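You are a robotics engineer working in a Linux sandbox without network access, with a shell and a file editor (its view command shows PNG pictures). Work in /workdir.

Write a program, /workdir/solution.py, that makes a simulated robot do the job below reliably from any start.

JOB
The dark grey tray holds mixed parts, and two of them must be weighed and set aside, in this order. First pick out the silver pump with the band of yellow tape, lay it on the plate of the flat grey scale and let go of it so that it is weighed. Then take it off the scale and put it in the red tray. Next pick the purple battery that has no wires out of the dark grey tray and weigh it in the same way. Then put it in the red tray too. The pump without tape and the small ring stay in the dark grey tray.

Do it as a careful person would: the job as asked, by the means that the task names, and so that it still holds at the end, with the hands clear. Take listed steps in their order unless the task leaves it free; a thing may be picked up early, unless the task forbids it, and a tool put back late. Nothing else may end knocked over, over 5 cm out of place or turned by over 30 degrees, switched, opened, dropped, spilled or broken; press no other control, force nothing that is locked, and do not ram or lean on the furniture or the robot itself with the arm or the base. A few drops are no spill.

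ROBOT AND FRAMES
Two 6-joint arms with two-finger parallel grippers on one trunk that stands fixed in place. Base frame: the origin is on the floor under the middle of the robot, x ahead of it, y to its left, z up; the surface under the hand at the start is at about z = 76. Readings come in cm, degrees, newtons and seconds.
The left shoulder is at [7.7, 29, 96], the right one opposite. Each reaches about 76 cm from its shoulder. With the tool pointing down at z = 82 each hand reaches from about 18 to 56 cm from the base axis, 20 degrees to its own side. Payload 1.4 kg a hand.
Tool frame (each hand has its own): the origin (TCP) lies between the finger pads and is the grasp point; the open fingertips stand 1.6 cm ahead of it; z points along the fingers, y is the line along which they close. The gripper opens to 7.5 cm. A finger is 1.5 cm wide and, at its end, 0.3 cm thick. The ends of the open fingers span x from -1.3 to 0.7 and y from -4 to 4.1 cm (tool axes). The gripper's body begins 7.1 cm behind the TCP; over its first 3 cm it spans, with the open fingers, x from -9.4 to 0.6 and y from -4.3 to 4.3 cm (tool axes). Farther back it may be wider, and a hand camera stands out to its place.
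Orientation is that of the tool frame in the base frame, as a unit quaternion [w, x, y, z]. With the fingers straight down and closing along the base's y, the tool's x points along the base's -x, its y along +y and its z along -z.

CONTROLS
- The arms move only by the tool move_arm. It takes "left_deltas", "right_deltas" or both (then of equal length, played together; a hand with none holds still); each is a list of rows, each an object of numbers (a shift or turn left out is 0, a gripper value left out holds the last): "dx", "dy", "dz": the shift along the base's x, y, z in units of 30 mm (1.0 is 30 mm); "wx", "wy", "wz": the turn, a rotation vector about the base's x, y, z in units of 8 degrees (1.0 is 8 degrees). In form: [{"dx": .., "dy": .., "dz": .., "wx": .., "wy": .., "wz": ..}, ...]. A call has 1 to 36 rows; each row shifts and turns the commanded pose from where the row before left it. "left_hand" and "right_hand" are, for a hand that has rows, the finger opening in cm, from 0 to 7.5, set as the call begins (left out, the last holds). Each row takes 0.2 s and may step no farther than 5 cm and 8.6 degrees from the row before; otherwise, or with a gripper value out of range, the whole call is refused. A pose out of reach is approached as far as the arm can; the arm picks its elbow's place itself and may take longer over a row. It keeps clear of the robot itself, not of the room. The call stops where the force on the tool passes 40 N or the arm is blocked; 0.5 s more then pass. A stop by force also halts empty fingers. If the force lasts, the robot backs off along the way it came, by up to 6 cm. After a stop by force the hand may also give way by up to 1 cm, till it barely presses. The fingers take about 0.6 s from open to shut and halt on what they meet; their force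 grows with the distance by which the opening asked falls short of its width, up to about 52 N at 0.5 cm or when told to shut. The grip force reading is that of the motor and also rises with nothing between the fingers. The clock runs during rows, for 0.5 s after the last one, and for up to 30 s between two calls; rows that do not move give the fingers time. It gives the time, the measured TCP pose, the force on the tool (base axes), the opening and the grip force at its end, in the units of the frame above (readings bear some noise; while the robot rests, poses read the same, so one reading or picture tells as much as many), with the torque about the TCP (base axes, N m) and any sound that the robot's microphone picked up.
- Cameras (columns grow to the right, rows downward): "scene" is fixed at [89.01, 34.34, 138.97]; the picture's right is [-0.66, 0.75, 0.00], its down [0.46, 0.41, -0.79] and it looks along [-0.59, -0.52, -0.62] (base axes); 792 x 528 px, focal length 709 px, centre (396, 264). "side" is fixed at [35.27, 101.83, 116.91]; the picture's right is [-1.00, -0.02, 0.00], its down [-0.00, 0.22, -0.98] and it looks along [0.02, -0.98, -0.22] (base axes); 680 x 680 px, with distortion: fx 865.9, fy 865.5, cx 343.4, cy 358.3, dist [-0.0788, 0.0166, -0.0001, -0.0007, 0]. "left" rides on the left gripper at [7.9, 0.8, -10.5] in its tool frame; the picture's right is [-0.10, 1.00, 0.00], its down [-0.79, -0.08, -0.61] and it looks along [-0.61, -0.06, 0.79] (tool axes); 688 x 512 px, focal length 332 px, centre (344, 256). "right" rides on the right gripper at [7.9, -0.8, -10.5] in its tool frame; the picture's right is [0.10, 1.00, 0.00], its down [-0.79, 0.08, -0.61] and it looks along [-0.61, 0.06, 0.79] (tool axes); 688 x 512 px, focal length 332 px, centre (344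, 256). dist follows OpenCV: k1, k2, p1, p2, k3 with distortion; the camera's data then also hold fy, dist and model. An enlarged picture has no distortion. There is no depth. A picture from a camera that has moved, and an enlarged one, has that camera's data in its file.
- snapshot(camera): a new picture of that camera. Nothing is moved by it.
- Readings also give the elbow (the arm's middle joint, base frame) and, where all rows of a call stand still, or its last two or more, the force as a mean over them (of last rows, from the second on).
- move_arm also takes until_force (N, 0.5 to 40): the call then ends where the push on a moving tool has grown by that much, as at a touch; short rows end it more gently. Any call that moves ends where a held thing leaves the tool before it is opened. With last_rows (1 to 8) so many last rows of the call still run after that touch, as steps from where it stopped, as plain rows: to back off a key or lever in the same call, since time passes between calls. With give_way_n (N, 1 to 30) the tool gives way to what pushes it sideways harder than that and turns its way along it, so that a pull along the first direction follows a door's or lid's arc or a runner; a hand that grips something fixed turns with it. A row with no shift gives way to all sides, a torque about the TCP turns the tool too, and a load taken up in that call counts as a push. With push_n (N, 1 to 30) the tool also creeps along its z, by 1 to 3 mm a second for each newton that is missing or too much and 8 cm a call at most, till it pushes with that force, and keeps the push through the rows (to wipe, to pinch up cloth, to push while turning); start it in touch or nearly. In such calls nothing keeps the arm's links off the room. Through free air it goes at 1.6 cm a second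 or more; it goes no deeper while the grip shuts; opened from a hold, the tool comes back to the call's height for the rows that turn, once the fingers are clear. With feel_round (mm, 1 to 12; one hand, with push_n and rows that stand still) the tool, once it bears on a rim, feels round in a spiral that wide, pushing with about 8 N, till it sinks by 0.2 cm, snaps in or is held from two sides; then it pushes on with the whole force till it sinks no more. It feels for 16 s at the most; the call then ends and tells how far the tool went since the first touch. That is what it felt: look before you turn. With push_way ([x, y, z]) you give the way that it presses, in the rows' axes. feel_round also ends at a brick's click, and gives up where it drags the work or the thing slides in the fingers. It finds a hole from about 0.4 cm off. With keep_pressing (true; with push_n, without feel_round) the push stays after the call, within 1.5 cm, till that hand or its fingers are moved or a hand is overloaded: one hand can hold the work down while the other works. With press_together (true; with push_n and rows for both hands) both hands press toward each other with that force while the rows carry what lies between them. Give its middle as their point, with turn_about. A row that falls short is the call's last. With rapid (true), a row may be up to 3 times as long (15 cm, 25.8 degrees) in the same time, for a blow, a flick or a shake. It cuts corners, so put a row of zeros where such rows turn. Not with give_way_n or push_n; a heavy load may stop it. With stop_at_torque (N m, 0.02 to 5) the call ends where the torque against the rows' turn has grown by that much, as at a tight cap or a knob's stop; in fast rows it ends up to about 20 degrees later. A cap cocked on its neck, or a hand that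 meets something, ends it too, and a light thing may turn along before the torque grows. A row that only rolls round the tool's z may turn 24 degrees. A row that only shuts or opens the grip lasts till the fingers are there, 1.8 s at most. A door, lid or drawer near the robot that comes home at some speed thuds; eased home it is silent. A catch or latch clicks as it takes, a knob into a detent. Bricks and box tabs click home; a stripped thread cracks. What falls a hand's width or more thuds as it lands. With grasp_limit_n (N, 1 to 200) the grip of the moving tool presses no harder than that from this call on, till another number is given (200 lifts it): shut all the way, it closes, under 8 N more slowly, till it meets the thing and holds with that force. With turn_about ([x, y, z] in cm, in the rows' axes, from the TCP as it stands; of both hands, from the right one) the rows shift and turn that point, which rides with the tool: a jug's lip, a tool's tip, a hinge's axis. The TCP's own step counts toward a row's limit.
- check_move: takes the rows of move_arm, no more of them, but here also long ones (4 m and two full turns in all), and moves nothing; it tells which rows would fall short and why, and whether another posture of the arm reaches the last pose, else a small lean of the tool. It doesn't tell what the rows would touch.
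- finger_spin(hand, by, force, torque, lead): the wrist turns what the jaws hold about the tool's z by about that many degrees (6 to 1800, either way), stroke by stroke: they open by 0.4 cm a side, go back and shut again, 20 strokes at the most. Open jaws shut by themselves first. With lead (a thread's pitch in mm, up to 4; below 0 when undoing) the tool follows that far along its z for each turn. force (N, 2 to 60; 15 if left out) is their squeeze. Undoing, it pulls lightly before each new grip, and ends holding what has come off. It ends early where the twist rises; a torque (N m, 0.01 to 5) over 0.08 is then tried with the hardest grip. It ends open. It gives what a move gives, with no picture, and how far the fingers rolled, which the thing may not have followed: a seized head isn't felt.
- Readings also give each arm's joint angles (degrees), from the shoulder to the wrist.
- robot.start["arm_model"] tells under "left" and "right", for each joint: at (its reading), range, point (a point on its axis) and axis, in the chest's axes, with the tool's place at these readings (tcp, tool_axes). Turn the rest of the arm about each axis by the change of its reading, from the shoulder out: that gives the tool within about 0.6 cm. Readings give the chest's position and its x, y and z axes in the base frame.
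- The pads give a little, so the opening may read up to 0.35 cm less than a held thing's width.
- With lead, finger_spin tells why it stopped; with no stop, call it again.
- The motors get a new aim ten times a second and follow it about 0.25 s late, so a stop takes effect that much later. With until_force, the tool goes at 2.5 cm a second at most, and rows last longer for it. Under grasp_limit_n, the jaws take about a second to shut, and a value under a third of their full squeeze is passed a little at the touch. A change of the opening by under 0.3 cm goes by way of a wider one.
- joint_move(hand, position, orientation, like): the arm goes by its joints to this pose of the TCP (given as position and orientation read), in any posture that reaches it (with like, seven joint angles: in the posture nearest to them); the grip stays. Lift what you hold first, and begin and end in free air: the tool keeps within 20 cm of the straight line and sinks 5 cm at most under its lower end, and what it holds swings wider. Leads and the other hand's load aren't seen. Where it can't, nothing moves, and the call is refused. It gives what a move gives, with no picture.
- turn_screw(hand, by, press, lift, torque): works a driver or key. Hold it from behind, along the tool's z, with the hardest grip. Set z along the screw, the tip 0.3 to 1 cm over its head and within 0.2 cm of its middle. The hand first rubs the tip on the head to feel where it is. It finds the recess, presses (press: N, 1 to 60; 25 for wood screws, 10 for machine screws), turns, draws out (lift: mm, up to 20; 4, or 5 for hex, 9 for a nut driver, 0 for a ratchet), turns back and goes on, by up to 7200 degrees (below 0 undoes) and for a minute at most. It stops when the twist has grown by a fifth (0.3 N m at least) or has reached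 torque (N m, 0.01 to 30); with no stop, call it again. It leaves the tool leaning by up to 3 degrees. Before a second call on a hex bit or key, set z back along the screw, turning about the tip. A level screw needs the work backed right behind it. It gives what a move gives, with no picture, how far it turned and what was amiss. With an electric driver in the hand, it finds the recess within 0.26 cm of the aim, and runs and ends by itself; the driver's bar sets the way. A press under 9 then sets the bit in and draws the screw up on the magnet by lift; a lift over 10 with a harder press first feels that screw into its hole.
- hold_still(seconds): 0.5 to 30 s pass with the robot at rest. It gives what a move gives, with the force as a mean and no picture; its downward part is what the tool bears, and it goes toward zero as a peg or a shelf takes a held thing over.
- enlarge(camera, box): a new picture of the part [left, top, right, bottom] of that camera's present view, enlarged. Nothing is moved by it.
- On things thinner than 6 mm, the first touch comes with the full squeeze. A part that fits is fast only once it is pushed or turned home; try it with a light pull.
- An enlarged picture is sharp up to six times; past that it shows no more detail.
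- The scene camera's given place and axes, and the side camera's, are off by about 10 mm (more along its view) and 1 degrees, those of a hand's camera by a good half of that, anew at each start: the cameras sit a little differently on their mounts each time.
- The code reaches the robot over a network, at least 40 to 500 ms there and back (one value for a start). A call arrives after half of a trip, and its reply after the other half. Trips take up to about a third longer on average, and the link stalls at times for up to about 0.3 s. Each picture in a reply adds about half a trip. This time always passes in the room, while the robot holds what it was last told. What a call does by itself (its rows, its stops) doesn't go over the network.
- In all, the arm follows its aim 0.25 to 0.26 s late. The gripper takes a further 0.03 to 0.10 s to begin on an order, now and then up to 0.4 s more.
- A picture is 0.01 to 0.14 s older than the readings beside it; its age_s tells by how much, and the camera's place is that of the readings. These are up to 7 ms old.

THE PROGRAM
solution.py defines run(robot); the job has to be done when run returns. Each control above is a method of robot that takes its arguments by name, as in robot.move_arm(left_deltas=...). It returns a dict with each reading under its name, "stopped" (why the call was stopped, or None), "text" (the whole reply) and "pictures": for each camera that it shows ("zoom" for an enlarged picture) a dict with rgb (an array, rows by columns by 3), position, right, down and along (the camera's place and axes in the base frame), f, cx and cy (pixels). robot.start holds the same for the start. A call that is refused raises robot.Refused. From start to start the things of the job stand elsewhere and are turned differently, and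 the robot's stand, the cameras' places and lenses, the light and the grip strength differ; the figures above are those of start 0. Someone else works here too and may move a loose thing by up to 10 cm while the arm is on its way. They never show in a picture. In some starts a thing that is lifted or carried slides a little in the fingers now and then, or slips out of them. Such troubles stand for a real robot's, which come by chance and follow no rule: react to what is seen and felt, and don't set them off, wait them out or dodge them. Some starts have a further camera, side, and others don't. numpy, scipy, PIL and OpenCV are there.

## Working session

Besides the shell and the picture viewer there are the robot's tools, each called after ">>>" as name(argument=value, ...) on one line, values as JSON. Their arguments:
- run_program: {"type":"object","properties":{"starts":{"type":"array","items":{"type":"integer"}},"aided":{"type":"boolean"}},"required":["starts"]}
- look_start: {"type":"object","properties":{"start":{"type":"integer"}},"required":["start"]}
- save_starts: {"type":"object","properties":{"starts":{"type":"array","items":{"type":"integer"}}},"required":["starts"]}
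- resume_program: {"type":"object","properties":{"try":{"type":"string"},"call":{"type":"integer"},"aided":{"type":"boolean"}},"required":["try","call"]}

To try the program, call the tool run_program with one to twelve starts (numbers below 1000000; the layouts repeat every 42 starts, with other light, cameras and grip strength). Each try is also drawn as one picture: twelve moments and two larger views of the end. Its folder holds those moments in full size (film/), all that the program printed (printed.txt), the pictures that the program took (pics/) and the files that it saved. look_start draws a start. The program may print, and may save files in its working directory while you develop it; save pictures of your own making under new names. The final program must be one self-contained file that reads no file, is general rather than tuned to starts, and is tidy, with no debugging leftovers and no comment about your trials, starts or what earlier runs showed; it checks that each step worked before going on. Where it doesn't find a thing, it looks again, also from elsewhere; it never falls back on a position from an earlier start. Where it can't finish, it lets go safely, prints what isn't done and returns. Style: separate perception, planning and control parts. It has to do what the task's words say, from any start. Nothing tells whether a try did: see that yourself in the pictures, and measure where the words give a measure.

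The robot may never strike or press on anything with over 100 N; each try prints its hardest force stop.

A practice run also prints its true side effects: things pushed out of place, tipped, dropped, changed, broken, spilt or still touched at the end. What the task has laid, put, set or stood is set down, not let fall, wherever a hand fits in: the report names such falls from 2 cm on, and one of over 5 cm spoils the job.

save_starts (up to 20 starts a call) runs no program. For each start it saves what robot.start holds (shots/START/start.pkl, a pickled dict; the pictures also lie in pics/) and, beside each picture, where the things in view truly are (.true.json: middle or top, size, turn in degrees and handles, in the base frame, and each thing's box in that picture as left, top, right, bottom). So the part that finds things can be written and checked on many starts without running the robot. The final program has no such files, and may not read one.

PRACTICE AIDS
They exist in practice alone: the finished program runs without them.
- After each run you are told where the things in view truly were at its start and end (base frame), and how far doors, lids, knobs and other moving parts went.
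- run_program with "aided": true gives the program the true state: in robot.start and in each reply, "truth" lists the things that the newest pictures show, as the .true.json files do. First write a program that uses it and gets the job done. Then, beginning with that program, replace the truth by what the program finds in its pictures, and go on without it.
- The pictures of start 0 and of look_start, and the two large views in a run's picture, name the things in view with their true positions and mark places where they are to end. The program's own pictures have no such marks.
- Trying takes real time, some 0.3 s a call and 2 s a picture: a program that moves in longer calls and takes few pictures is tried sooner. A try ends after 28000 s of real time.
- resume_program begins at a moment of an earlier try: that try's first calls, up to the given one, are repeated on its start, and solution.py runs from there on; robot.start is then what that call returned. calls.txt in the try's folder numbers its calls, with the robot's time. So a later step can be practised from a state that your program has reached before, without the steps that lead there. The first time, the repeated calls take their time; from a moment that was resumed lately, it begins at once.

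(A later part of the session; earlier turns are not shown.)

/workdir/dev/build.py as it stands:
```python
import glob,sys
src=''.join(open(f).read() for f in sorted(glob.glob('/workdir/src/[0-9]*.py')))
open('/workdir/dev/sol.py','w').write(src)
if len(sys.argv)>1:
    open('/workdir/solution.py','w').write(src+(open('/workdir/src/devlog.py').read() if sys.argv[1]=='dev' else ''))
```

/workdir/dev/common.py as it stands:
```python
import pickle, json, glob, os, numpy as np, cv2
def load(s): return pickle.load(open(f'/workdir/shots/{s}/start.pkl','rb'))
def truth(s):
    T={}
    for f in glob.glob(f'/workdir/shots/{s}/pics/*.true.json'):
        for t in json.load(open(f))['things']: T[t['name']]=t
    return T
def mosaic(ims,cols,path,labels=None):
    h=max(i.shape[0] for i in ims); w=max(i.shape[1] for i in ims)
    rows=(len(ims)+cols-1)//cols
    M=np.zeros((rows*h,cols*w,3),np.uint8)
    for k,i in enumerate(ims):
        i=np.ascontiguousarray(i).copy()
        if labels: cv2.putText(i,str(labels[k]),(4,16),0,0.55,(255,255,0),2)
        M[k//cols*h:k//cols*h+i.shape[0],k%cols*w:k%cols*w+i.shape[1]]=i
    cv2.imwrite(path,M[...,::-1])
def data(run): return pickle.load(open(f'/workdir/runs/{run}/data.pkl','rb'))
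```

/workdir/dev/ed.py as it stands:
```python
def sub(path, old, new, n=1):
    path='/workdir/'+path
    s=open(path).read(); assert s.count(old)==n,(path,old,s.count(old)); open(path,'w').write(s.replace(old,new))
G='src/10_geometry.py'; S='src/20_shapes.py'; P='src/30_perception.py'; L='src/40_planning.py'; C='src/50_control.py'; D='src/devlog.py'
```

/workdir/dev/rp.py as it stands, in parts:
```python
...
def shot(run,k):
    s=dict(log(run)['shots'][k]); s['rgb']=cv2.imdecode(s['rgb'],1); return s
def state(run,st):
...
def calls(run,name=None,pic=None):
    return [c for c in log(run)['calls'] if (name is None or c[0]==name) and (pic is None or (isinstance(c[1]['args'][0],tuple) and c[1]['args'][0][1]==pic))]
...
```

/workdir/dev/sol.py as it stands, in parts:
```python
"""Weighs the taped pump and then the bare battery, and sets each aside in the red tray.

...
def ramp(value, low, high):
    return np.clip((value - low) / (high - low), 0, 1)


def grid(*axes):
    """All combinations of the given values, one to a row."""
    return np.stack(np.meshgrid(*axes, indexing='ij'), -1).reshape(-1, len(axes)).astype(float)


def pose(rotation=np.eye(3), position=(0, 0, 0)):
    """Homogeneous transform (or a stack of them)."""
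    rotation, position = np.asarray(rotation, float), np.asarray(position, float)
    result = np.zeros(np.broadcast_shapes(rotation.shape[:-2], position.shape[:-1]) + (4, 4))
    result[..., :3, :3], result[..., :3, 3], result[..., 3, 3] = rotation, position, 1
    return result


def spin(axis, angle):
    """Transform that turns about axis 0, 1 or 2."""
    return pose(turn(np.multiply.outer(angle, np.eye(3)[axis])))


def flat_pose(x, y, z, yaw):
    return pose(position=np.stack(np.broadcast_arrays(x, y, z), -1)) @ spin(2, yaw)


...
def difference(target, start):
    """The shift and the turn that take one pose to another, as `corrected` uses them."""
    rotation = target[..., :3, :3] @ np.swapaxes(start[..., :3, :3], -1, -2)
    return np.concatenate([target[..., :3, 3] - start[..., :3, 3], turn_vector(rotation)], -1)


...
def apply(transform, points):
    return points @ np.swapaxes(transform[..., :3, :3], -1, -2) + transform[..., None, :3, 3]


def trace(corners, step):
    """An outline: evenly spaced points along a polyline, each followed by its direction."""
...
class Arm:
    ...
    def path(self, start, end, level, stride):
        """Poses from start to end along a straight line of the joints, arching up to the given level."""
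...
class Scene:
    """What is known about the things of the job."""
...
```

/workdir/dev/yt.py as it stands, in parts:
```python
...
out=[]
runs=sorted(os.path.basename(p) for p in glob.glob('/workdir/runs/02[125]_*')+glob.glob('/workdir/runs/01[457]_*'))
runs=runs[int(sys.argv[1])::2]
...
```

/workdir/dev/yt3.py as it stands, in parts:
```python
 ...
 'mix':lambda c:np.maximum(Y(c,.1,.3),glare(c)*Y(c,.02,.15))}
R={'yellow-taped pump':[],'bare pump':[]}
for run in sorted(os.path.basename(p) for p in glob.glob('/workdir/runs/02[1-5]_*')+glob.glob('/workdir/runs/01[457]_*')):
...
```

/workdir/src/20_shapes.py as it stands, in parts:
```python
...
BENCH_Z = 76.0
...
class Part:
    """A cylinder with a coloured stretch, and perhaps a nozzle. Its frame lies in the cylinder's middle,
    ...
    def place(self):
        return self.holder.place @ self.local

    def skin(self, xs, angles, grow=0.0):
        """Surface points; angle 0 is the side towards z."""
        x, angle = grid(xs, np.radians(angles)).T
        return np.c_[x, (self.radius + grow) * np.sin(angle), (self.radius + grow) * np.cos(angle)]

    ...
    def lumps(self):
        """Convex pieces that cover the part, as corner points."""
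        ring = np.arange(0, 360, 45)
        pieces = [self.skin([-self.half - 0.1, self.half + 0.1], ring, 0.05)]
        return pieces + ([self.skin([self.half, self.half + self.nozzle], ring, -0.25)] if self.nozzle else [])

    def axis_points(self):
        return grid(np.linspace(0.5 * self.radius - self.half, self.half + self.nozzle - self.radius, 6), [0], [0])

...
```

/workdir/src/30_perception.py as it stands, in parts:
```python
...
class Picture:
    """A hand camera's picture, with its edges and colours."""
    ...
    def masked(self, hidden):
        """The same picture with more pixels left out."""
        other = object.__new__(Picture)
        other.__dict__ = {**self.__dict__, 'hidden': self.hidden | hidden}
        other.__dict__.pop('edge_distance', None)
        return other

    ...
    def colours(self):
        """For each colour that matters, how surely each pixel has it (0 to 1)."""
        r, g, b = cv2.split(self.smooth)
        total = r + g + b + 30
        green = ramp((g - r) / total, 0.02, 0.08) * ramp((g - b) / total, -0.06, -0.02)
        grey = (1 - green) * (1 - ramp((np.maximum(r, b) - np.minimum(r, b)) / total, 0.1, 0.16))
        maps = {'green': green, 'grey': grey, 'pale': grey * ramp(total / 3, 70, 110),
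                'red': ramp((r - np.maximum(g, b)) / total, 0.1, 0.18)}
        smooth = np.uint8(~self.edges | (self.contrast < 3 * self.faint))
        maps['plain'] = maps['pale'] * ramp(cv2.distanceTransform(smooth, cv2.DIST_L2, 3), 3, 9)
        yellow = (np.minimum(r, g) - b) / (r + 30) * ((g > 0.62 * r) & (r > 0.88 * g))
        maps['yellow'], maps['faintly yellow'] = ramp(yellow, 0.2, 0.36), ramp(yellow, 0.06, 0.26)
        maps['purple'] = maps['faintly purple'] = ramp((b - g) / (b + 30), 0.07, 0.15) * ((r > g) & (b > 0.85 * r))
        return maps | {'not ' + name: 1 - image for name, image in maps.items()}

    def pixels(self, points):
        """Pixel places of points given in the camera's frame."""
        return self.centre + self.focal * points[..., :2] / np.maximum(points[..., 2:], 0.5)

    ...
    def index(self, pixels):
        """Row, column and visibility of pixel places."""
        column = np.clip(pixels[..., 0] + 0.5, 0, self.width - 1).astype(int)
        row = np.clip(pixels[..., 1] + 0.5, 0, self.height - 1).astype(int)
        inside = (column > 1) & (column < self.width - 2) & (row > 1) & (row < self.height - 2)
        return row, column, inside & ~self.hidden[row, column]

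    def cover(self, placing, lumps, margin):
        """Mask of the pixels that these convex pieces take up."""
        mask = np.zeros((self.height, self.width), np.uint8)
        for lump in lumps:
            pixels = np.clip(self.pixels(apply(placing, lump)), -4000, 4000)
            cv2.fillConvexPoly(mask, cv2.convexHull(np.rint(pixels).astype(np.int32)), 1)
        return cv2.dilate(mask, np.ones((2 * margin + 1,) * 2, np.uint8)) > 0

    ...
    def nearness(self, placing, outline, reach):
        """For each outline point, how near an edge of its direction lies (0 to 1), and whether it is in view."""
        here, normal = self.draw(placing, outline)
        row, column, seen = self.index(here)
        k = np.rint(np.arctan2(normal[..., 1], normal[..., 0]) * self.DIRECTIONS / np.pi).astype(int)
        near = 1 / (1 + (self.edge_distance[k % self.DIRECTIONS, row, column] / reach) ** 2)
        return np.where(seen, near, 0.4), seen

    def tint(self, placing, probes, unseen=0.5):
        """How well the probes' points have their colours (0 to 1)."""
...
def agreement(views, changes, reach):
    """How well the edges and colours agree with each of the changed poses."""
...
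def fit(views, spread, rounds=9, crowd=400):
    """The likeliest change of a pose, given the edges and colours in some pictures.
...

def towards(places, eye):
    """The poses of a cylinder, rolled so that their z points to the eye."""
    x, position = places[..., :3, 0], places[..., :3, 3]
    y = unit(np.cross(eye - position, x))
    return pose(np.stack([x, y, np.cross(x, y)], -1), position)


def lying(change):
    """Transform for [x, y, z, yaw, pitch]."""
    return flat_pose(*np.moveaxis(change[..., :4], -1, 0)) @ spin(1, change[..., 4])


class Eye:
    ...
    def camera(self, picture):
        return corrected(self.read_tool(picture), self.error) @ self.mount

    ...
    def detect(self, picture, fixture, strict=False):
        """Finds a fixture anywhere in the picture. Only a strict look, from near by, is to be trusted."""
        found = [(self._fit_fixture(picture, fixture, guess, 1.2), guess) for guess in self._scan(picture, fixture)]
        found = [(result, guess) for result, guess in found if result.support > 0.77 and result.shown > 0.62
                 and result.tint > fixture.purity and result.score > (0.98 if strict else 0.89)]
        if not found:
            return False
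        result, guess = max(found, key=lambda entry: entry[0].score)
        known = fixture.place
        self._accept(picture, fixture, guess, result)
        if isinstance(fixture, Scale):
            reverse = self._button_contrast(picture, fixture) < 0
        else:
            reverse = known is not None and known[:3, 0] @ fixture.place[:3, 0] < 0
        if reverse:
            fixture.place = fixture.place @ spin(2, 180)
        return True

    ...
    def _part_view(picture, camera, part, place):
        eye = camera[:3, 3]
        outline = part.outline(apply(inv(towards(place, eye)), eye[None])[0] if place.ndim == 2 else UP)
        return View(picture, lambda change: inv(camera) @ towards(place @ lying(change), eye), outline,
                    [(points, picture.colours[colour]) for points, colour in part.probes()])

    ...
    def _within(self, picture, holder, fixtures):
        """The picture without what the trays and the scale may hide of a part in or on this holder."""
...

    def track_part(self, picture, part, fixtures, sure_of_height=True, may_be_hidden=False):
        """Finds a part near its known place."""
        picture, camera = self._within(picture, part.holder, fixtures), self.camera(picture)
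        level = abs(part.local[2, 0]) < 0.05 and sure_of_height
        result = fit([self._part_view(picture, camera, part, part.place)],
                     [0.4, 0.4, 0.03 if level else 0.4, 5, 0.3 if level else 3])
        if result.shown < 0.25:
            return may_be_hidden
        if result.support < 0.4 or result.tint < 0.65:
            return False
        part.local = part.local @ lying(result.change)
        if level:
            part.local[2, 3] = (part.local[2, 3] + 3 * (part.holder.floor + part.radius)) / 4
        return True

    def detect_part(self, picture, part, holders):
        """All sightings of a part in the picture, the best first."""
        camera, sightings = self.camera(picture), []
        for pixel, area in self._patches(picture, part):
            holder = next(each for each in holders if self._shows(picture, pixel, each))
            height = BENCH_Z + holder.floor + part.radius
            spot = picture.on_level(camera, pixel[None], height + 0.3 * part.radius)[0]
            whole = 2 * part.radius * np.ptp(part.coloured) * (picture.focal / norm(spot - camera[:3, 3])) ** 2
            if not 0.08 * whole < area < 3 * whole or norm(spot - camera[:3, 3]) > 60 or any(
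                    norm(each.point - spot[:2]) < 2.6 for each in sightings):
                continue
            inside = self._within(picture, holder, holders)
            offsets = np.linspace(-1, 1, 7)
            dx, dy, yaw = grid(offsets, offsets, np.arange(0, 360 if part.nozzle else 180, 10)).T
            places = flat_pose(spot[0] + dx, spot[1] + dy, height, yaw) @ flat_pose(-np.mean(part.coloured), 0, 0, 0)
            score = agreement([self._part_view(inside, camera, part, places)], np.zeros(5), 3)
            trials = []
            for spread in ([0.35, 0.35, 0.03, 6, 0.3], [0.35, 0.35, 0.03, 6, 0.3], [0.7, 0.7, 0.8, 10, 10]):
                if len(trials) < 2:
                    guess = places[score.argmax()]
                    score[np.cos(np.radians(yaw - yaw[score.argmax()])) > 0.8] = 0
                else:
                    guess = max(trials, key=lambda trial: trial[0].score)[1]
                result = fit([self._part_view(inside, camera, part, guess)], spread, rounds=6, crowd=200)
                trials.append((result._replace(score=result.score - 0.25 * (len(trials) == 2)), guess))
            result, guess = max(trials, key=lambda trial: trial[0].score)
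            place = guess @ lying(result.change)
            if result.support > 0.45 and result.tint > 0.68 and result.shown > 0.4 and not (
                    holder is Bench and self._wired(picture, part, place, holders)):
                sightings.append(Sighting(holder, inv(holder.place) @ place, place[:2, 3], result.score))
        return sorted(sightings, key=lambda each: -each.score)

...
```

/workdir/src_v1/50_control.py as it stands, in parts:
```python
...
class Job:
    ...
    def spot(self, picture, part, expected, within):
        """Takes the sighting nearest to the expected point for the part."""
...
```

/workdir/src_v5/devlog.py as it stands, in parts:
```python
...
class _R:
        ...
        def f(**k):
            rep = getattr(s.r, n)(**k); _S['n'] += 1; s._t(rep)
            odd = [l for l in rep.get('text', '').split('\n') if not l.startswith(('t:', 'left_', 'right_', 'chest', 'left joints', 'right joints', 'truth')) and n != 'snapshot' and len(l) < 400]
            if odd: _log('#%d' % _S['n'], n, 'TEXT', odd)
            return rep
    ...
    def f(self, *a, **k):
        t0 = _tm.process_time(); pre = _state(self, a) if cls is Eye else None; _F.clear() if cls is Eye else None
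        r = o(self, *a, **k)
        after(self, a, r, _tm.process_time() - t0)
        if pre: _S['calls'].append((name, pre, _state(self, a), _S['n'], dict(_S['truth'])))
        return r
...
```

View /tmp/a.png

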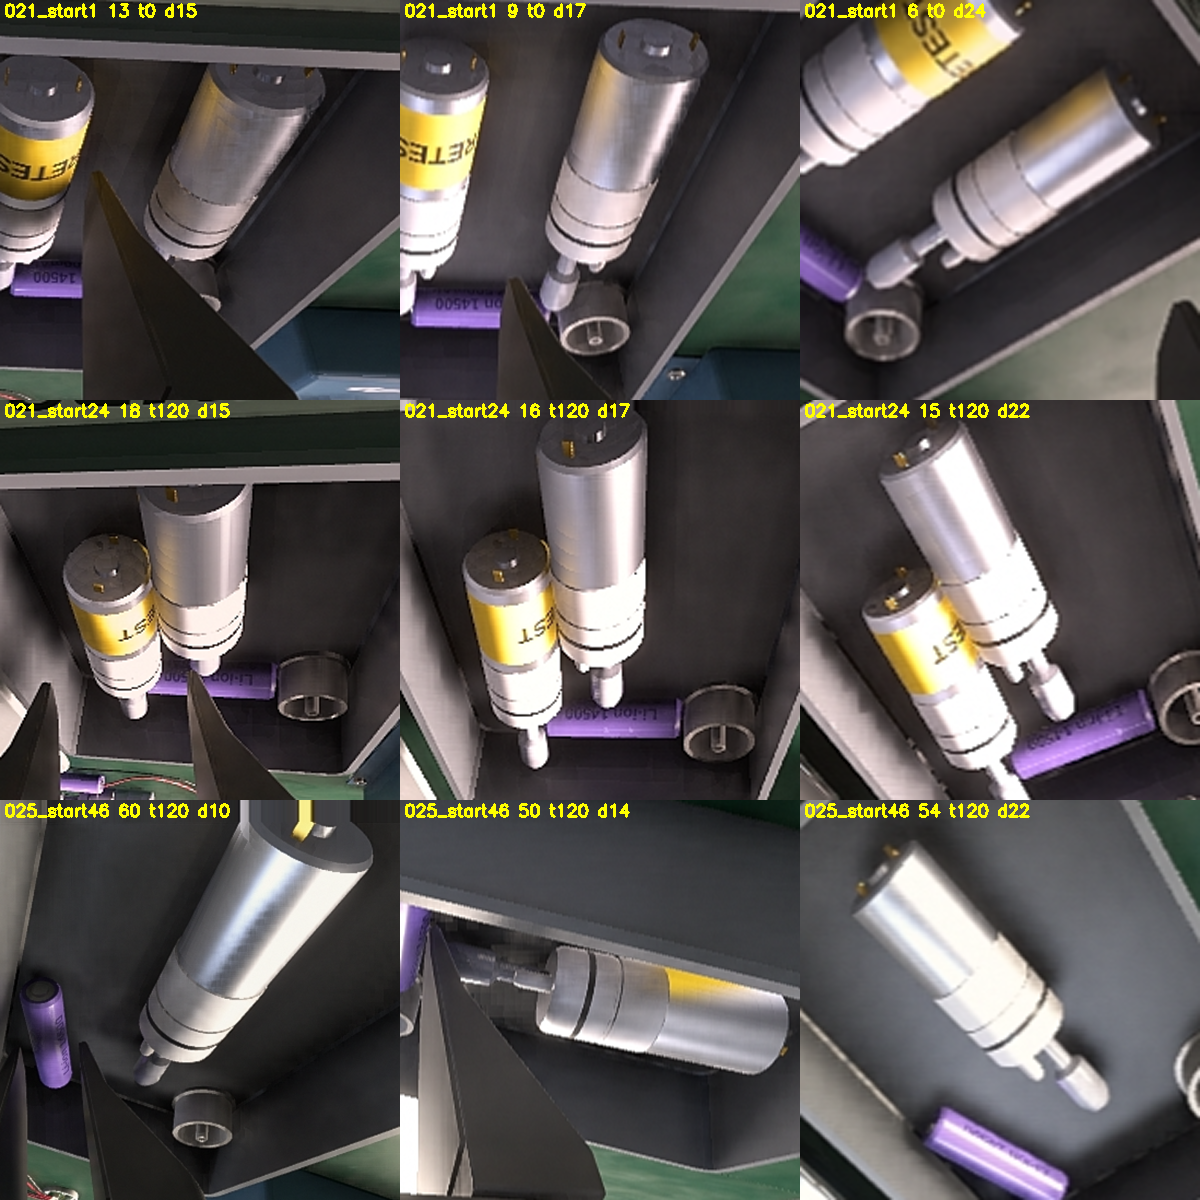

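```bash
cd /workdir/dev; cat > nz.py <<'E'
from rp import *
import glob,os
I=[]
for run in sorted(os.path.basename(p) for p in glob.glob('/workdir/runs/02[125]_*')):
    for c in calls(run,'track_part'):
        if c[1]['args'][1][1]!='taped pump': continue
        T=c[4]['yellow-taped pump']
        if T['tilt'] not in (0,90): continue
        e,a=state(run,c[2]); P,part=a[:2]
        pl=inv(e.camera(P))@part.place; eye=inv(pl)[:3,3]
        side=np.degrees(np.arctan2(eye[1],eye[2]))
        if abs(side)>7: continue
        xs,ys=np.meshgrid(np.arange(-4,7,.0125),np.arange(2,-2,-.0125))
        px=P.pixels(apply(pl,np.stack([xs,ys,0*xs],-1).reshape(-1,3))).astype(np.float32).reshape(*xs.shape,2)
        row,col,seen=P.index(px)
        if seen[100:220].mean()<.93: continue
        im=cv2.remap(shot(run,P.k)['rgb'],px[...,0],px[...,1],cv2.INTER_CUBIC)
        for x in range(-4,7): cv2.line(im,(int((x+4)*80),0),(int((x+4)*80),319),(255,0,0),1)
        for y in (-1,-.5,0,.5,1): cv2.line(im,(0,int((2-y)*80)),(879,int((2-y)*80)),(0,255,255) if y==0 else (255,0,0),1)
        I.append((T['tilt'],eye[0],norm(eye),im,f'{run} {P.k} t{T["tilt"]} eye {eye}'))
print(len(I),[(i[0],round(i[1]),round(i[2])) for i in I])
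A=sorted([i for i in I if i[0]==0],key=lambda i:-i[1]); B=sorted([i for i in I if i[0]==90],key=lambda i:-i[1])
S=A[:3]+[A[-1]]+B[:2]
mosaic([i[3] for i in S],2,'/tmp/a.png',[i[4] for i in S])
E
rm -f /tmp/a.png; python3 nz.py | cut -c1-600; ls /tmp/a.png
```

```text
96 [(0, -11, 20), (0, -11, 17), (0, -11, 16), (0, -11, 14), (0, -11, 19), (0, -12, 19), (0, -12, 17), (0, -12, 16), (0, -12, 15), (0, -12, 18), (0, -12, 16), (0, -12, 15), (0, -12, 14), (90, -11, 18), (90, -10, 16), (90, -11, 15), (90, -11, 14), (90, -11, 14), (90, -7, 23), (90, -7, 23), (0, -11, 18), (0, -11, 16), (0, -11, 15), (0, -11, 14), (0, -10, 18), (90, -13, 18), (90, -12, 16), (90, -12, 15), (90, -12, 14), (0, -11, 18), (0, -12, 17), (0, -12, 15), (0, -12, 15), (0, -12, 14), (0, -12, 18), (0, -13, 20), (0, -13, 18), (0, -12, 18), (0, -13, 16), (0, -12, 15), (0, -14, 18), (0, -14, 19),
/tmp/a.png
```

View /tmp/a.png

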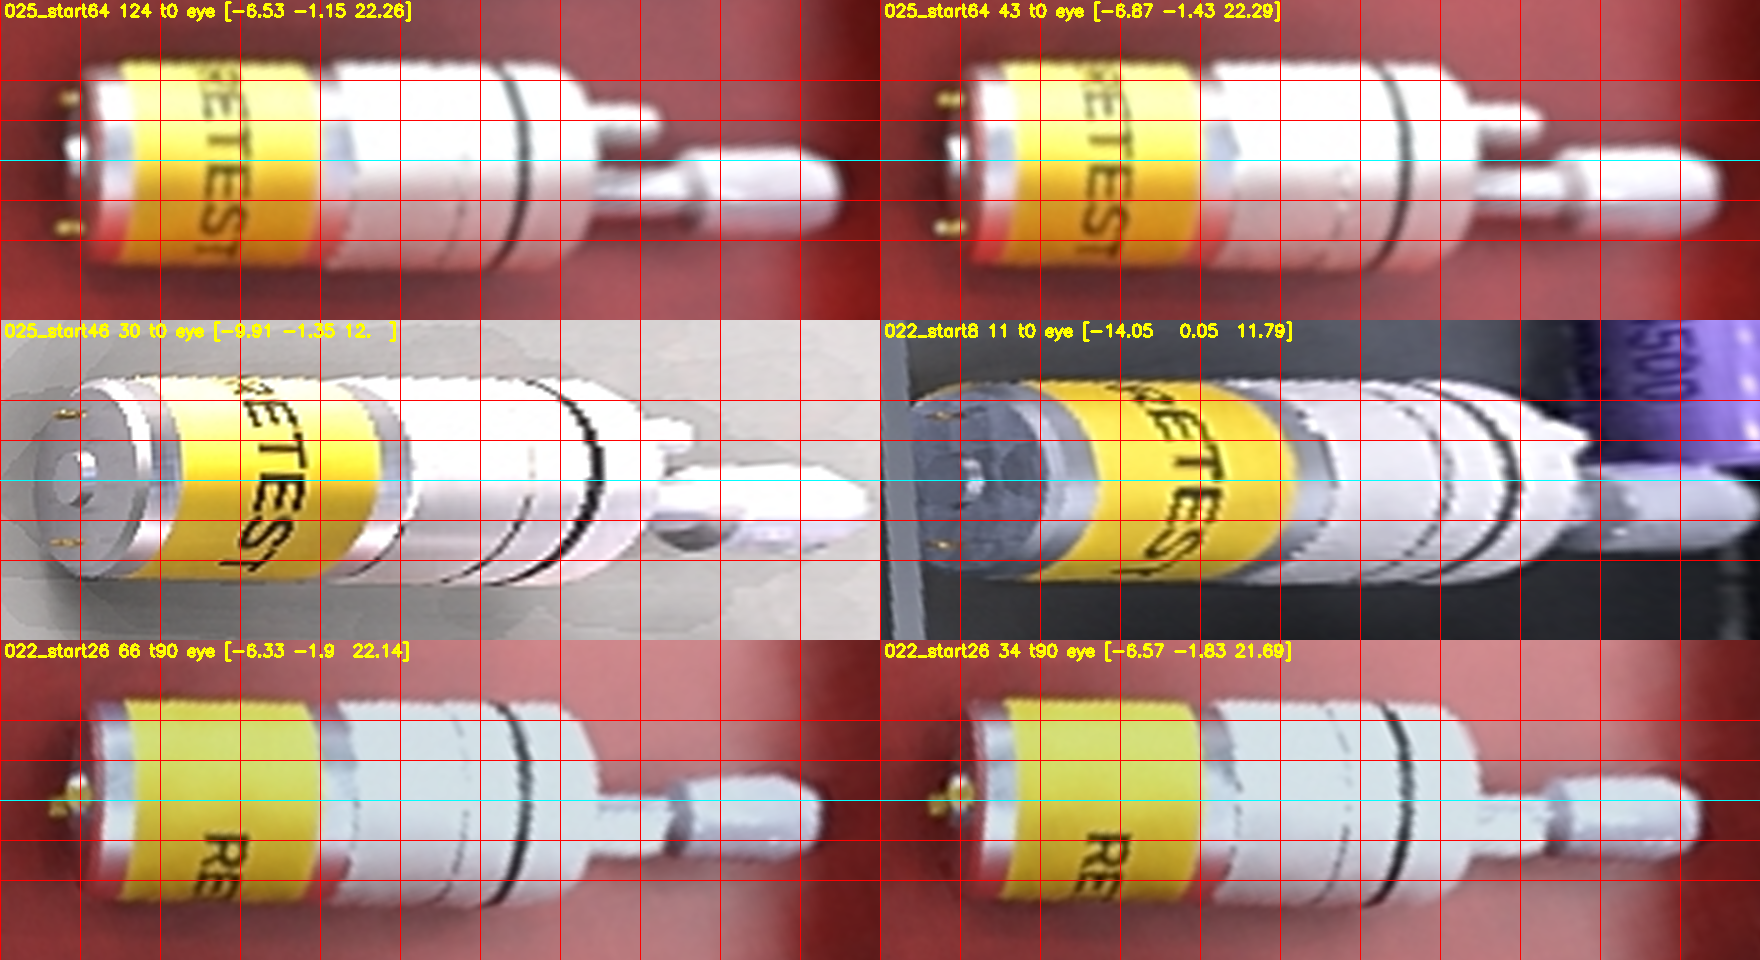

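```bash
cd /workdir/dev; cat > e5.py <<'E'
from ed import *
sub(P,"""        return maps | {'not ' + name""","""        maps['silver'] = maps['faintly silver'] = ramp(total / cv2.blur(total, (81, 81)), 1.0, 1.25)
        return maps | {'not ' + name""")
E
python3 e5.py; python3 build.py; cat > bt.py <<'E'
from rp import *
import glob,os,sys,time
_fit=sol.fit; F=[]
def fit2(views,spread,**k):
    r=_fit(views,spread,**k); F.append('%.0f/%.0f/%.0f/%.0f'%tuple(100*x for x in r[1:])); return r
sol.fit=fit2
runs=sorted(os.path.basename(p) for p in glob.glob('/workdir/runs/02[125]_*')+glob.glob('/workdir/runs/01[457]_*'))[int(sys.argv[1])::2]
E=[]
for run in runs:
    cs=[c for c in calls(run,'detect_part') if len(c[1]['args'][2])==4 and calls(run,'detect',c[1]['args'][0][1]) and calls(run,'detect',c[1]['args'][0][1])[0][1]['args'][1][1]=='dark grey tray']
    for c in cs[:1]+cs[-1:]:
        e,a=state(run,c[2]); P,part,H=a; tray=H[0]; TT=c[4]['pump tray']
        Ht=flat_pose(*TT['centre'][:2],BENCH_Z,TT['yaw']+90)
        if Ht[:3,0]@tray.place[:3,0]<0: Ht=Ht@spin(2,180)
        loc=lambda n: inv(Ht)@flat_pose(*c[4][n]['centre'],c[4][n]['yaw'])@flat_pose(-1.29,0,0,0)
        B=Part('bare pump','silver',1.2,3.04,.12,(-3.04,3.04),(0.1,2.16),2.96)
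        F.clear(); t0=time.time()
        S=e.detect_part(e._within(P,tray,H),B,[tray,Bench])
        S=[s for s in S if s.holder is tray and norm(s.local[:2,3]-loc('yellow-taped pump')[:2,3])>1.5]
        d=difference(S[0].local,loc('bare pump'))[[0,1,5]] if S else np.full(3,99.)
        E.append(d)
        if np.abs(d/[.5,.4,5]).max()>1 or len(S)>1: print(run,P.k,c[4]['bare pump']['tilt'],d,len(S),' '.join(F),'%.1f'%(time.time()-t0))
print(len(E),np.median(E,0),np.percentile(np.abs(E),80,axis=0))
E
(OMP_NUM_THREADS=1 python3 bt.py 0 > /tmp/b0 & OMP_NUM_THREADS=1 python3 bt.py 1 > /tmp/b1; wait); cat /tmp/b0 /tmp/b1 | cut -c1-200
```

```text
014_start1 35 0 [-0.13  0.03  0.21] 2 67/79/100/100 54/81/100/91 70/78/100/106 54/85/61/90 53/73/62/88 54/78/63/89 37/73/70/76 39/67/70/75 37/73/71/77 35/62/100/65 40/69/49/75 41/72/47/76 37/66/100/74
014_start5 8 0 [-0.1  -0.02 -0.41] 2 75/82/100/109 64/75/100/99 75/84/100/112 66/90/100/104 64/92/100/102 72/90/100/115 44/60/100/74 49/56/100/74 65/61/100/85 46/70/100/86 48/67/100/84 45/73/100/86 53
015_start14 33 0 [-1.7  -0.19  3.81] 1 45/76/100/83 49/70/100/78 46/77/100/85 100/70/26/92 100/69/26/92 100/70/26/92 30/63/79/63 33/59/80/63 32/59/80/63 52/60/100/74 43/67/100/71 51/58/100/76 1.6
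015_start2 7 0 [-0.13 -0.03 -0.21] 2 75/93/100/112 64/92/100/106 82/92/100/124 83/84/100/113 67/77/100/102 84/85/100/120 53/69/57/83 36/62/52/70 59/69/58/84 33/65/98/64 51/51/95/68 51/53/88/73 44/69/1
015_start2 35 0 [-0.13  0.03  0.5 ] 2 68/79/100/101 57/81/100/91 68/80/100/107 42/76/62/83 54/80/61/88 58/80/60/93 46/59/100/69 54/57/100/75 53/56/100/78 50/47/100/66 39/58/100/63 46/58/100/73 1.7
014_start16 9 0 [-0.13 -0.01  0.1 ] 3 75/89/100/112 65/89/100/103 83/91/100/123 79/81/100/111 68/77/100/102 84/82/100/115 50/70/47/77 46/79/45/77 45/79/44/79 50/72/100/88 44/71/100/83 48/73/100/88 45/
014_start16 39 0 [-0.12 -0.02 -0.38] 2 80/79/100/105 64/76/100/94 75/80/100/115 59/76/59/88 42/70/62/80 59/75/60/91 33/65/90/66 27/73/90/67 62/53/98/74 41/68/93/73 43/60/92/72 47/67/93/77 31/71/100/67
014_start7 7 0 [-0.12 -0.03  0.1 ] 2 73/88/100/107 59/88/100/101 79/90/100/111 57/93/100/106 51/92/100/100 70/89/100/112 47/81/48/79 47/80/48/79 51/86/48/81 53/58/100/71 47/66/100/72 58/65/100/89 38/6
014_start7 43 0 [-0.11 -0.03 -0.32] 2 47/81/57/84 47/85/57/86 47/84/57/87 63/78/100/102 55/81/100/95 65/83/100/105 45/59/100/76 43/62/100/75 58/66/100/88 46/63/100/71 39/59/75/71 36/57/79/66 1.6
015_start12 7 0 [-0.12 -0.07 -0.99] 2 42/55/100/71 26/65/81/66 64/83/42/86 75/77/100/110 62/86/100/109 82/85/100/117 52/89/100/100 59/89/100/106 58/91/100/110 42/71/91/75 42/66/93/73 42/74/86/78 100/6
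015_start12 40 111 [-0.07  0.03 -0.84] 2 46/82/58/88 46/82/58/87 46/82/58/88 73/91/100/118 63/93/100/108 75/91/100/120 41/58/90/69 48/62/88/74 55/63/90/80 100/74/26/93 100/74/26/93 100/74/26/93 46/67/
015_start19 8 0 [-0.18 -0.04  0.04] 3 80/91/100/116 65/85/100/102 82/93/100/122 81/91/100/109 75/87/100/98 85/91/100/120 51/82/46/80 48/91/45/82 50/89/47/84 43/53/100/68 48/70/100/79 46/74/100/83 100/
015_start19 40 0 [-0.17 -0.    0.35] 2 78/83/100/107 65/83/100/97 77/83/100/112 47/79/57/85 47/78/57/84 47/79/57/85 31/75/70/72 47/61/91/72 42/67/69/73 1.2
015_start9 8 0 [-0.14 -0.    0.64] 2 74/95/100/112 64/95/100/106 80/93/100/123 79/87/100/111 69/82/100/99 79/88/100/117 48/67/53/72 48/80/51/75 45/87/50/81 40/63/100/72 47/59/100/73 51/46/100/70 42/71Traceback (most recent call last):
  File "/workdir/dev/bt.py", line 10, in <module>
    cs=[c for c in calls(run,'detect_part') if len(c[1]['args'][2])==4 and calls(run,'detect',c[1]['args'][0][1]) and calls(run,'detect',c[1]['args'][0][1])[0][1]['args'][1][1]=='dark grey tray']
                   ~~~~~^^^^^^^^^^^^^^^^^^^
  File "/workdir/dev/rp.py", line 27, in calls
    return [c for c in log(run)['calls'] if (name is None or c[0]==name) and (pic is None or (isinstance(c[1]['args'][0],tuple) and c[1]['args'][0][1]==pic))]
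                       ~~~^^^^^
  File "/workdir/dev/rp.py", line 7, in log
    _C.clear(); _C[run]=pickle.load(open(f'/workdir/runs/{run}/log.pkl','rb'))
                                    ~~~~^^^^^^^^^^^^^^^^^^^^^^^^^^^^^^^^^^^^^
FileNotFoundError: [Errno 2] No such file or directory: '/workdir/runs/017_start7/log.pkl'
Traceback (most recent call last):
  File "/workdir/dev/bt.py", line 10, in <module>
    cs=[c for c in calls(run,'detect_part') if len(c[1]['args'][2])==4 and calls(run,'detect',c[1]['args'][0][1]) and calls(run,'detect',c[1]['args'][0][1])[0][1]['args'][1][1]=='dark grey tray']
                   ~~~~~^^^^^^^^^^^^^^^^^^^
  File "/workdir/dev/rp.py", line 27, in calls
    return [c for c in log(run)['calls'] if (name is None or c[0]==name) and (pic is None or (isinstance(c[1]['args'][0],tuple) and c[1]['args'][0][1]==pic))]
                       ~~~^^^^^
  File "/workdir/dev/rp.py", line 7, in log
    _C.clear(); _C[run]=pickle.load(open(f'/workdir/runs/{run}/log.pkl','rb'))
                                    ~~~~^^^^^^^^^^^^^^^^^^^^^^^^^^^^^^^^^^^^^
FileNotFoundError: [Errno 2] No such file or directory: '/workdir/runs/017_start3/log.pkl'
```

```bash
cd /workdir/dev; cat > e6.py <<'E'
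from ed import *
sub(P,'''            inside = self._within(picture, holder, holders)
            offsets = np.linspace(-1, 1, 7)
            dx, dy, yaw = grid(offsets, offsets, np.arange(0, 360 if part.nozzle else 180, 10)).T
            places = flat_pose(spot[0] + dx, spot[1] + dy, height, yaw) @ flat_pose(-np.mean(part.coloured), 0, 0, 0)
            score = agreement([self._part_view(inside, camera, part, places)], np.zeros(5), 3)
            trials = []
            for spread in ([0.35, 0.35, 0.03, 6, 0.3], [0.35, 0.35, 0.03, 6, 0.3], [0.7, 0.7, 0.8, 10, 10]):
                if len(trials) < 2:
                    guess = places[score.argmax()]
                    score[np.cos(np.radians(yaw - yaw[score.argmax()])) > 0.8] = 0
                else:
                    guess = max(trials, key=lambda trial: trial[0].score)[1]
                result = fit([self._part_view(inside, camera, part, guess)], spread, rounds=6, crowd=200)
                trials.append((result._replace(score=result.score - 0.25 * (len(trials) == 2)), guess))
            result, guess = max(trials, key=lambda trial: trial[0].score)
            place = guess @ lying(result.change)
''','''            offsets = np.linspace(-1, 1, 7)
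            dx, dy, yaw = grid(offsets, offsets, np.arange(0, 360 if part.nozzle else 180, 10)).T
            places = flat_pose(spot[0] + dx, spot[1] + dy, height, yaw) @ flat_pose(-np.mean(part.coloured), 0, 0, 0)
            result, place = self._best_place(self._within(picture, holder, holders), part, places)
''')
sub(P,'''    def detect_part(self, picture, part, holders):''','''    def _best_place(self, picture, part, places):
        """The best fit of a part from among many level places, and its pose. It may also lie on something."""
        camera = self.camera(picture)

        def refine(guess, spread, handicap=0.0):
            result = fit([self._part_view(picture, camera, part, guess)], spread, rounds=6, crowd=200)
            return result._replace(score=result.score - handicap), guess

        score = agreement([self._part_view(picture, camera, part, places)], np.zeros(5), 3)
        first = places[score.argmax()]
        second = places[np.argmax(score * (places[:, :3, 0] @ first[:3, 0] < 0.8))]
        level = max((refine(guess, [0.35, 0.35, 0.03, 6, 0.3]) for guess in (first, second)), key=best_score)
        result, guess = max(level, refine(level[1], [0.7, 0.7, 0.8, 10, 10], 0.25), key=best_score)
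        return result, guess @ lying(result.change)

    def sweep(self, picture, part, tray, others):
        """Finds a part that has no colour of its own anywhere in a tray, among other parts that are known."""
        picture = self._within(picture, tray, [tray])
        for other in (each for each in others if each.holder is tray):
            picture = picture.masked(picture.cover(inv(self.camera(picture)) @ other.place, other.lumps(), 0))
        x, y, yaw = grid(np.arange(-4.4, 4.5, 0.4), np.arange(-4.4, 4.5, 0.4), np.arange(0, 360, 9)).T
        places = flat_pose(x, y, tray.floor + part.radius, yaw)
        inside = (np.abs(apply(places, part.axis_points())[..., :2]) < tray.half - 0.6).all((1, 2))
        result, place = self._best_place(picture, part, tray.place @ places[inside])
        if result.score > 0.95 and result.shown > 0.6:
            part.holder, part.local = tray, inv(tray.place) @ place
        return result.score > 0.95 and result.shown > 0.6

    def detect_part(self, picture, part, holders):''')
sub(P,'''def towards(places, eye):''','''def best_score(trial):
    return trial[0].score


def towards(places, eye):''')
sub(P,"result, guess = max(found, key=lambda entry: entry[0].score)","result, guess = max(found, key=best_score)")
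E
python3 e6.py; python3 build.py; cat > bt.py <<'E'
from rp import *
import glob,os,sys,time
_fit=sol.fit; F=[]
def fit2(views,spread,**k):
    r=_fit(views,spread,**k); F.append('%.0f/%.0f/%.0f/%.0f'%tuple(100*x for x in r[1:])); return r
sol.fit=fit2
runs=sorted(os.path.basename(p) for p in glob.glob('/workdir/runs/02[125]_*')+glob.glob('/workdir/runs/01[45]_*'))[int(sys.argv[1])::2]
E=[];D=[]
for run in runs:
    cs=[c for c in calls(run,'detect_part') if len(c[1]['args'][2])==4 and calls(run,'detect',c[1]['args'][0][1]) and calls(run,'detect',c[1]['args'][0][1])[0][1]['args'][1][1]=='dark grey tray']
    for c in cs[:1]+cs[-1:]:
        e,a=state(run,c[2]); P,part,H=a; tray=H[0]; TT=c[4]['pump tray']
        Ht=flat_pose(*TT['centre'][:2],BENCH_Z,TT['yaw']+90)
        if Ht[:3,0]@tray.place[:3,0]<0: Ht=Ht@spin(2,180)
        loc=lambda n: inv(Ht)@flat_pose(*c[4][n]['centre'],c[4][n]['yaw'])@flat_pose(-1.29,0,0,0)
        B=Part('bare pump','silver',1.2,3.04,.12,(-3.04,3.04),(0.1,2.16),2.96)
        Y=Scene().parts[0]; Y.holder=tray; Y.local=loc('yellow-taped pump')@flat_pose(-.13,0,0,0)
        F.clear(); t0=time.time()
        ok=e.sweep(P,B,tray,[Y] if np.abs(Y.local[:2,3]).max()<6 else [])
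        d=difference(B.local,loc('bare pump'))[[0,1,5]] if ok else np.full(3,99.)
        E.append(d); sc=max(int(f.split('/')[3]) for f in F[:2])
        if np.abs(d/[.5,.4,5]).max()>1 or sc<100: print(run,P.k,c[4]['bare pump']['tilt'],d,' '.join(F),'%.1f'%(time.time()-t0))
        if ok: D.append((run,P.k,inv(e.camera(P))@B.place,np.packbits(P.hidden),c[4]['bare pump']['tilt']))
print(len(E),np.median(E,0),np.percentile(np.abs(E),80,axis=0)); pickle.dump(D,open(f'/tmp/bt{sys.argv[1]}.pkl','wb'))
E
(OMP_NUM_THREADS=1 python3 bt.py 0 > /tmp/b0 & OMP_NUM_THREADS=1 python3 bt.py 1 > /tmp/b1; wait); cat /tmp/b0 /tmp/b1 | cut -c1-160
```

```text
014_start1 35 0 [-0.14  0.   -0.54] 73/79/100/99 52/81/100/93 70/80/100/107 0.9
015_start11 8 0 [-0.12 -0.04 -0.82] 67/77/100/97 55/75/100/89 67/78/100/105 1.0
015_start6 33 0 [-0.13  0.   -0.47] 68/80/100/97 51/76/100/89 67/80/100/106 0.8
021_start18 36 0 [-0.13 -0.01 -1.32] 63/77/100/96 49/78/100/87 66/77/100/103 0.8
022_start0 33 0 [-0.14 -0.01 -0.7 ] 71/76/100/99 58/73/100/88 72/78/100/106 1.1
022_start13 35 0 [-0.18  0.13 -3.36] 70/77/100/98 58/81/100/92 67/83/100/103 1.0
38 [-0.13 -0.02 -0.45] [0.15 0.05 1.03]
021_start11 8 0 [-0.12 -0.04 -0.76] 63/79/100/99 56/76/100/90 70/79/100/106 0.9
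022_start10 34 0 [-0.14 -0.05  0.85] 59/78/100/96 49/75/100/84 58/77/100/98 1.2
022_start21 38 0 [-0.13  0.01  0.25] 59/78/100/96 48/81/100/91 62/80/100/100 0.9
022_start8 9 0 [ -0.1   -0.02 179.26] 64/83/100/104 62/82/100/104 67/84/100/108 1.1
38 [-0.13 -0.02 -0.32] [0.18 0.04 0.81]
```

```bash
cd /workdir/dev; cat > rl.py <<'E'
from rp import *
import glob,os
D=[]
def keep(run,k,pl,hid,t,kind):
    s=shot(run,k); px=np.array([s['cx'],s['cy']])+s['f']*pl[:2,3]/pl[2,3]
    x,y=np.clip(px.astype(int)-130,0,[688-260,512-260])
    s={**s,'rgb':s['rgb'][y:y+260,x:x+260].copy(),'cx':s['cx']-x,'cy':s['cy']-y}
    D.append(dict(run=run,k=k,pl=pl,shot=s,hid=(np.unpackbits(hid).reshape(512,688)>0)[y:y+260,x:x+260],t=t,kind=kind))
for run,k,pl,hid,t in pickle.load(open('/tmp/bt0.pkl','rb'))+pickle.load(open('/tmp/bt1.pkl','rb')):
    if (run,k)!=('022_start8',9): keep(run,k,pl,hid,t,'bare')
for run in sorted(os.path.basename(p) for p in glob.glob('/workdir/runs/02[125]_*')):
    for c in calls(run,'track_part'):
        if c[1]['args'][1][1]!='taped pump' or c[2]['args'][1][2][1]!='red tray': continue
        e,a=state(run,c[2]); P,part=a[:2]
        keep(run,P.k,inv(e.camera(P))@part.place,np.packbits(P.hidden),c[4]['yellow-taped pump']['tilt'],'taped')
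pickle.dump(D,open('/tmp/rl.pkl','wb')); print(len(D))
E
python3 rl.py; cat > rl2.py <<'E'
from rp import *
from scipy.optimize import minimize
D=pickle.load(open('/tmp/rl.pkl','rb')); B=Scene().parts[0]
for d in D:
    P=Picture(d['shot']); P.hidden=d['hid']; d['P']=P; d['Q']=P.masked(P.cover(d['pl'],[B.skin([-3.04,3.04],np.arange(0,360,20))],1))
def sides(r,x0,x1): return np.vstack([trace([(x0,s*r,0),(x1,s*r,0)],.1) for s in (1,-1)])
def parts(d,rolls,p,reach=1.0):
    R=d['pl']@spin(0,rolls); out=[]
    for y,z,r,x0,x1 in ((p[0],p[1],p[2],4.7,5.6),(p[3],p[4],p[5],3.3,3.9),(p[0],p[1],p[6],3.5,4.2)):
        out.append(d['Q'].nearness(towards(R@pose(position=[0,y,z]),np.zeros(3)),sides(r,x0,x1),reach)[0].mean(-1))
    out.append(d['P'].tint(R,[(grid([p[7]-.07,p[7]+.07],[-p[8],p[8]],[0]),d['P'].colours['faintly yellow'])]))
    return np.array(out)
p=np.array([-.4,.3,.52,.48,.3,.21,.3,-3.22,.8])
f=lambda p:-np.mean([parts(d,np.array([d['t']]),p,1.5).sum() for d in D])
for step in (.1,.05,.03):
    for i in range(len(p)):
        c=[p+np.eye(len(p))[i]*step*k for k in (-2,-1,0,1,2)]; p=min(c,key=f)
print(p,f(p))
rolls=np.arange(-180,180,3.)
for w in ([1,1,0,0],[1,1,.5,0],[1,1,0,1],[1,1,.5,1],[1,1,.5,2]):
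    E=np.array([(rolls[np.argmax(np.array(w)@parts(d,rolls,p))]-d['t']+180)%360-180 for d in D]); b=np.array([d['kind']=='bare' for d in D])
    print(w,'bare',np.percentile(np.abs(E[b]),[50,80,90,100]),'taped',np.percentile(np.abs(E[~b]),[50,80,90,100]))
E
python3 rl2.py
```

```text
121
[-0.25  0.15  0.47  0.5   0.42  0.26  0.25 -3.17  0.8 ] -2.267636285419724
[1, 1, 0, 0] bare [ 48.   66.   73.8 156. ] taped [  6.  91. 144. 180.]
[1, 1, 0.5, 0] bare [ 12.  60.  66. 108.] taped [  9.  99. 155. 180.]
[1, 1, 0, 1] bare [  6.  15.  60. 156.] taped [  4.  59. 136. 180.]
[1, 1, 0.5, 1] bare [  6.  15.  60. 156.] taped [  6.5  57.  129.  180. ]
[1, 1, 0.5, 2] bare [  6.   15.   25.8 156. ] taped [  6.   57.  106.5 180. ]
```

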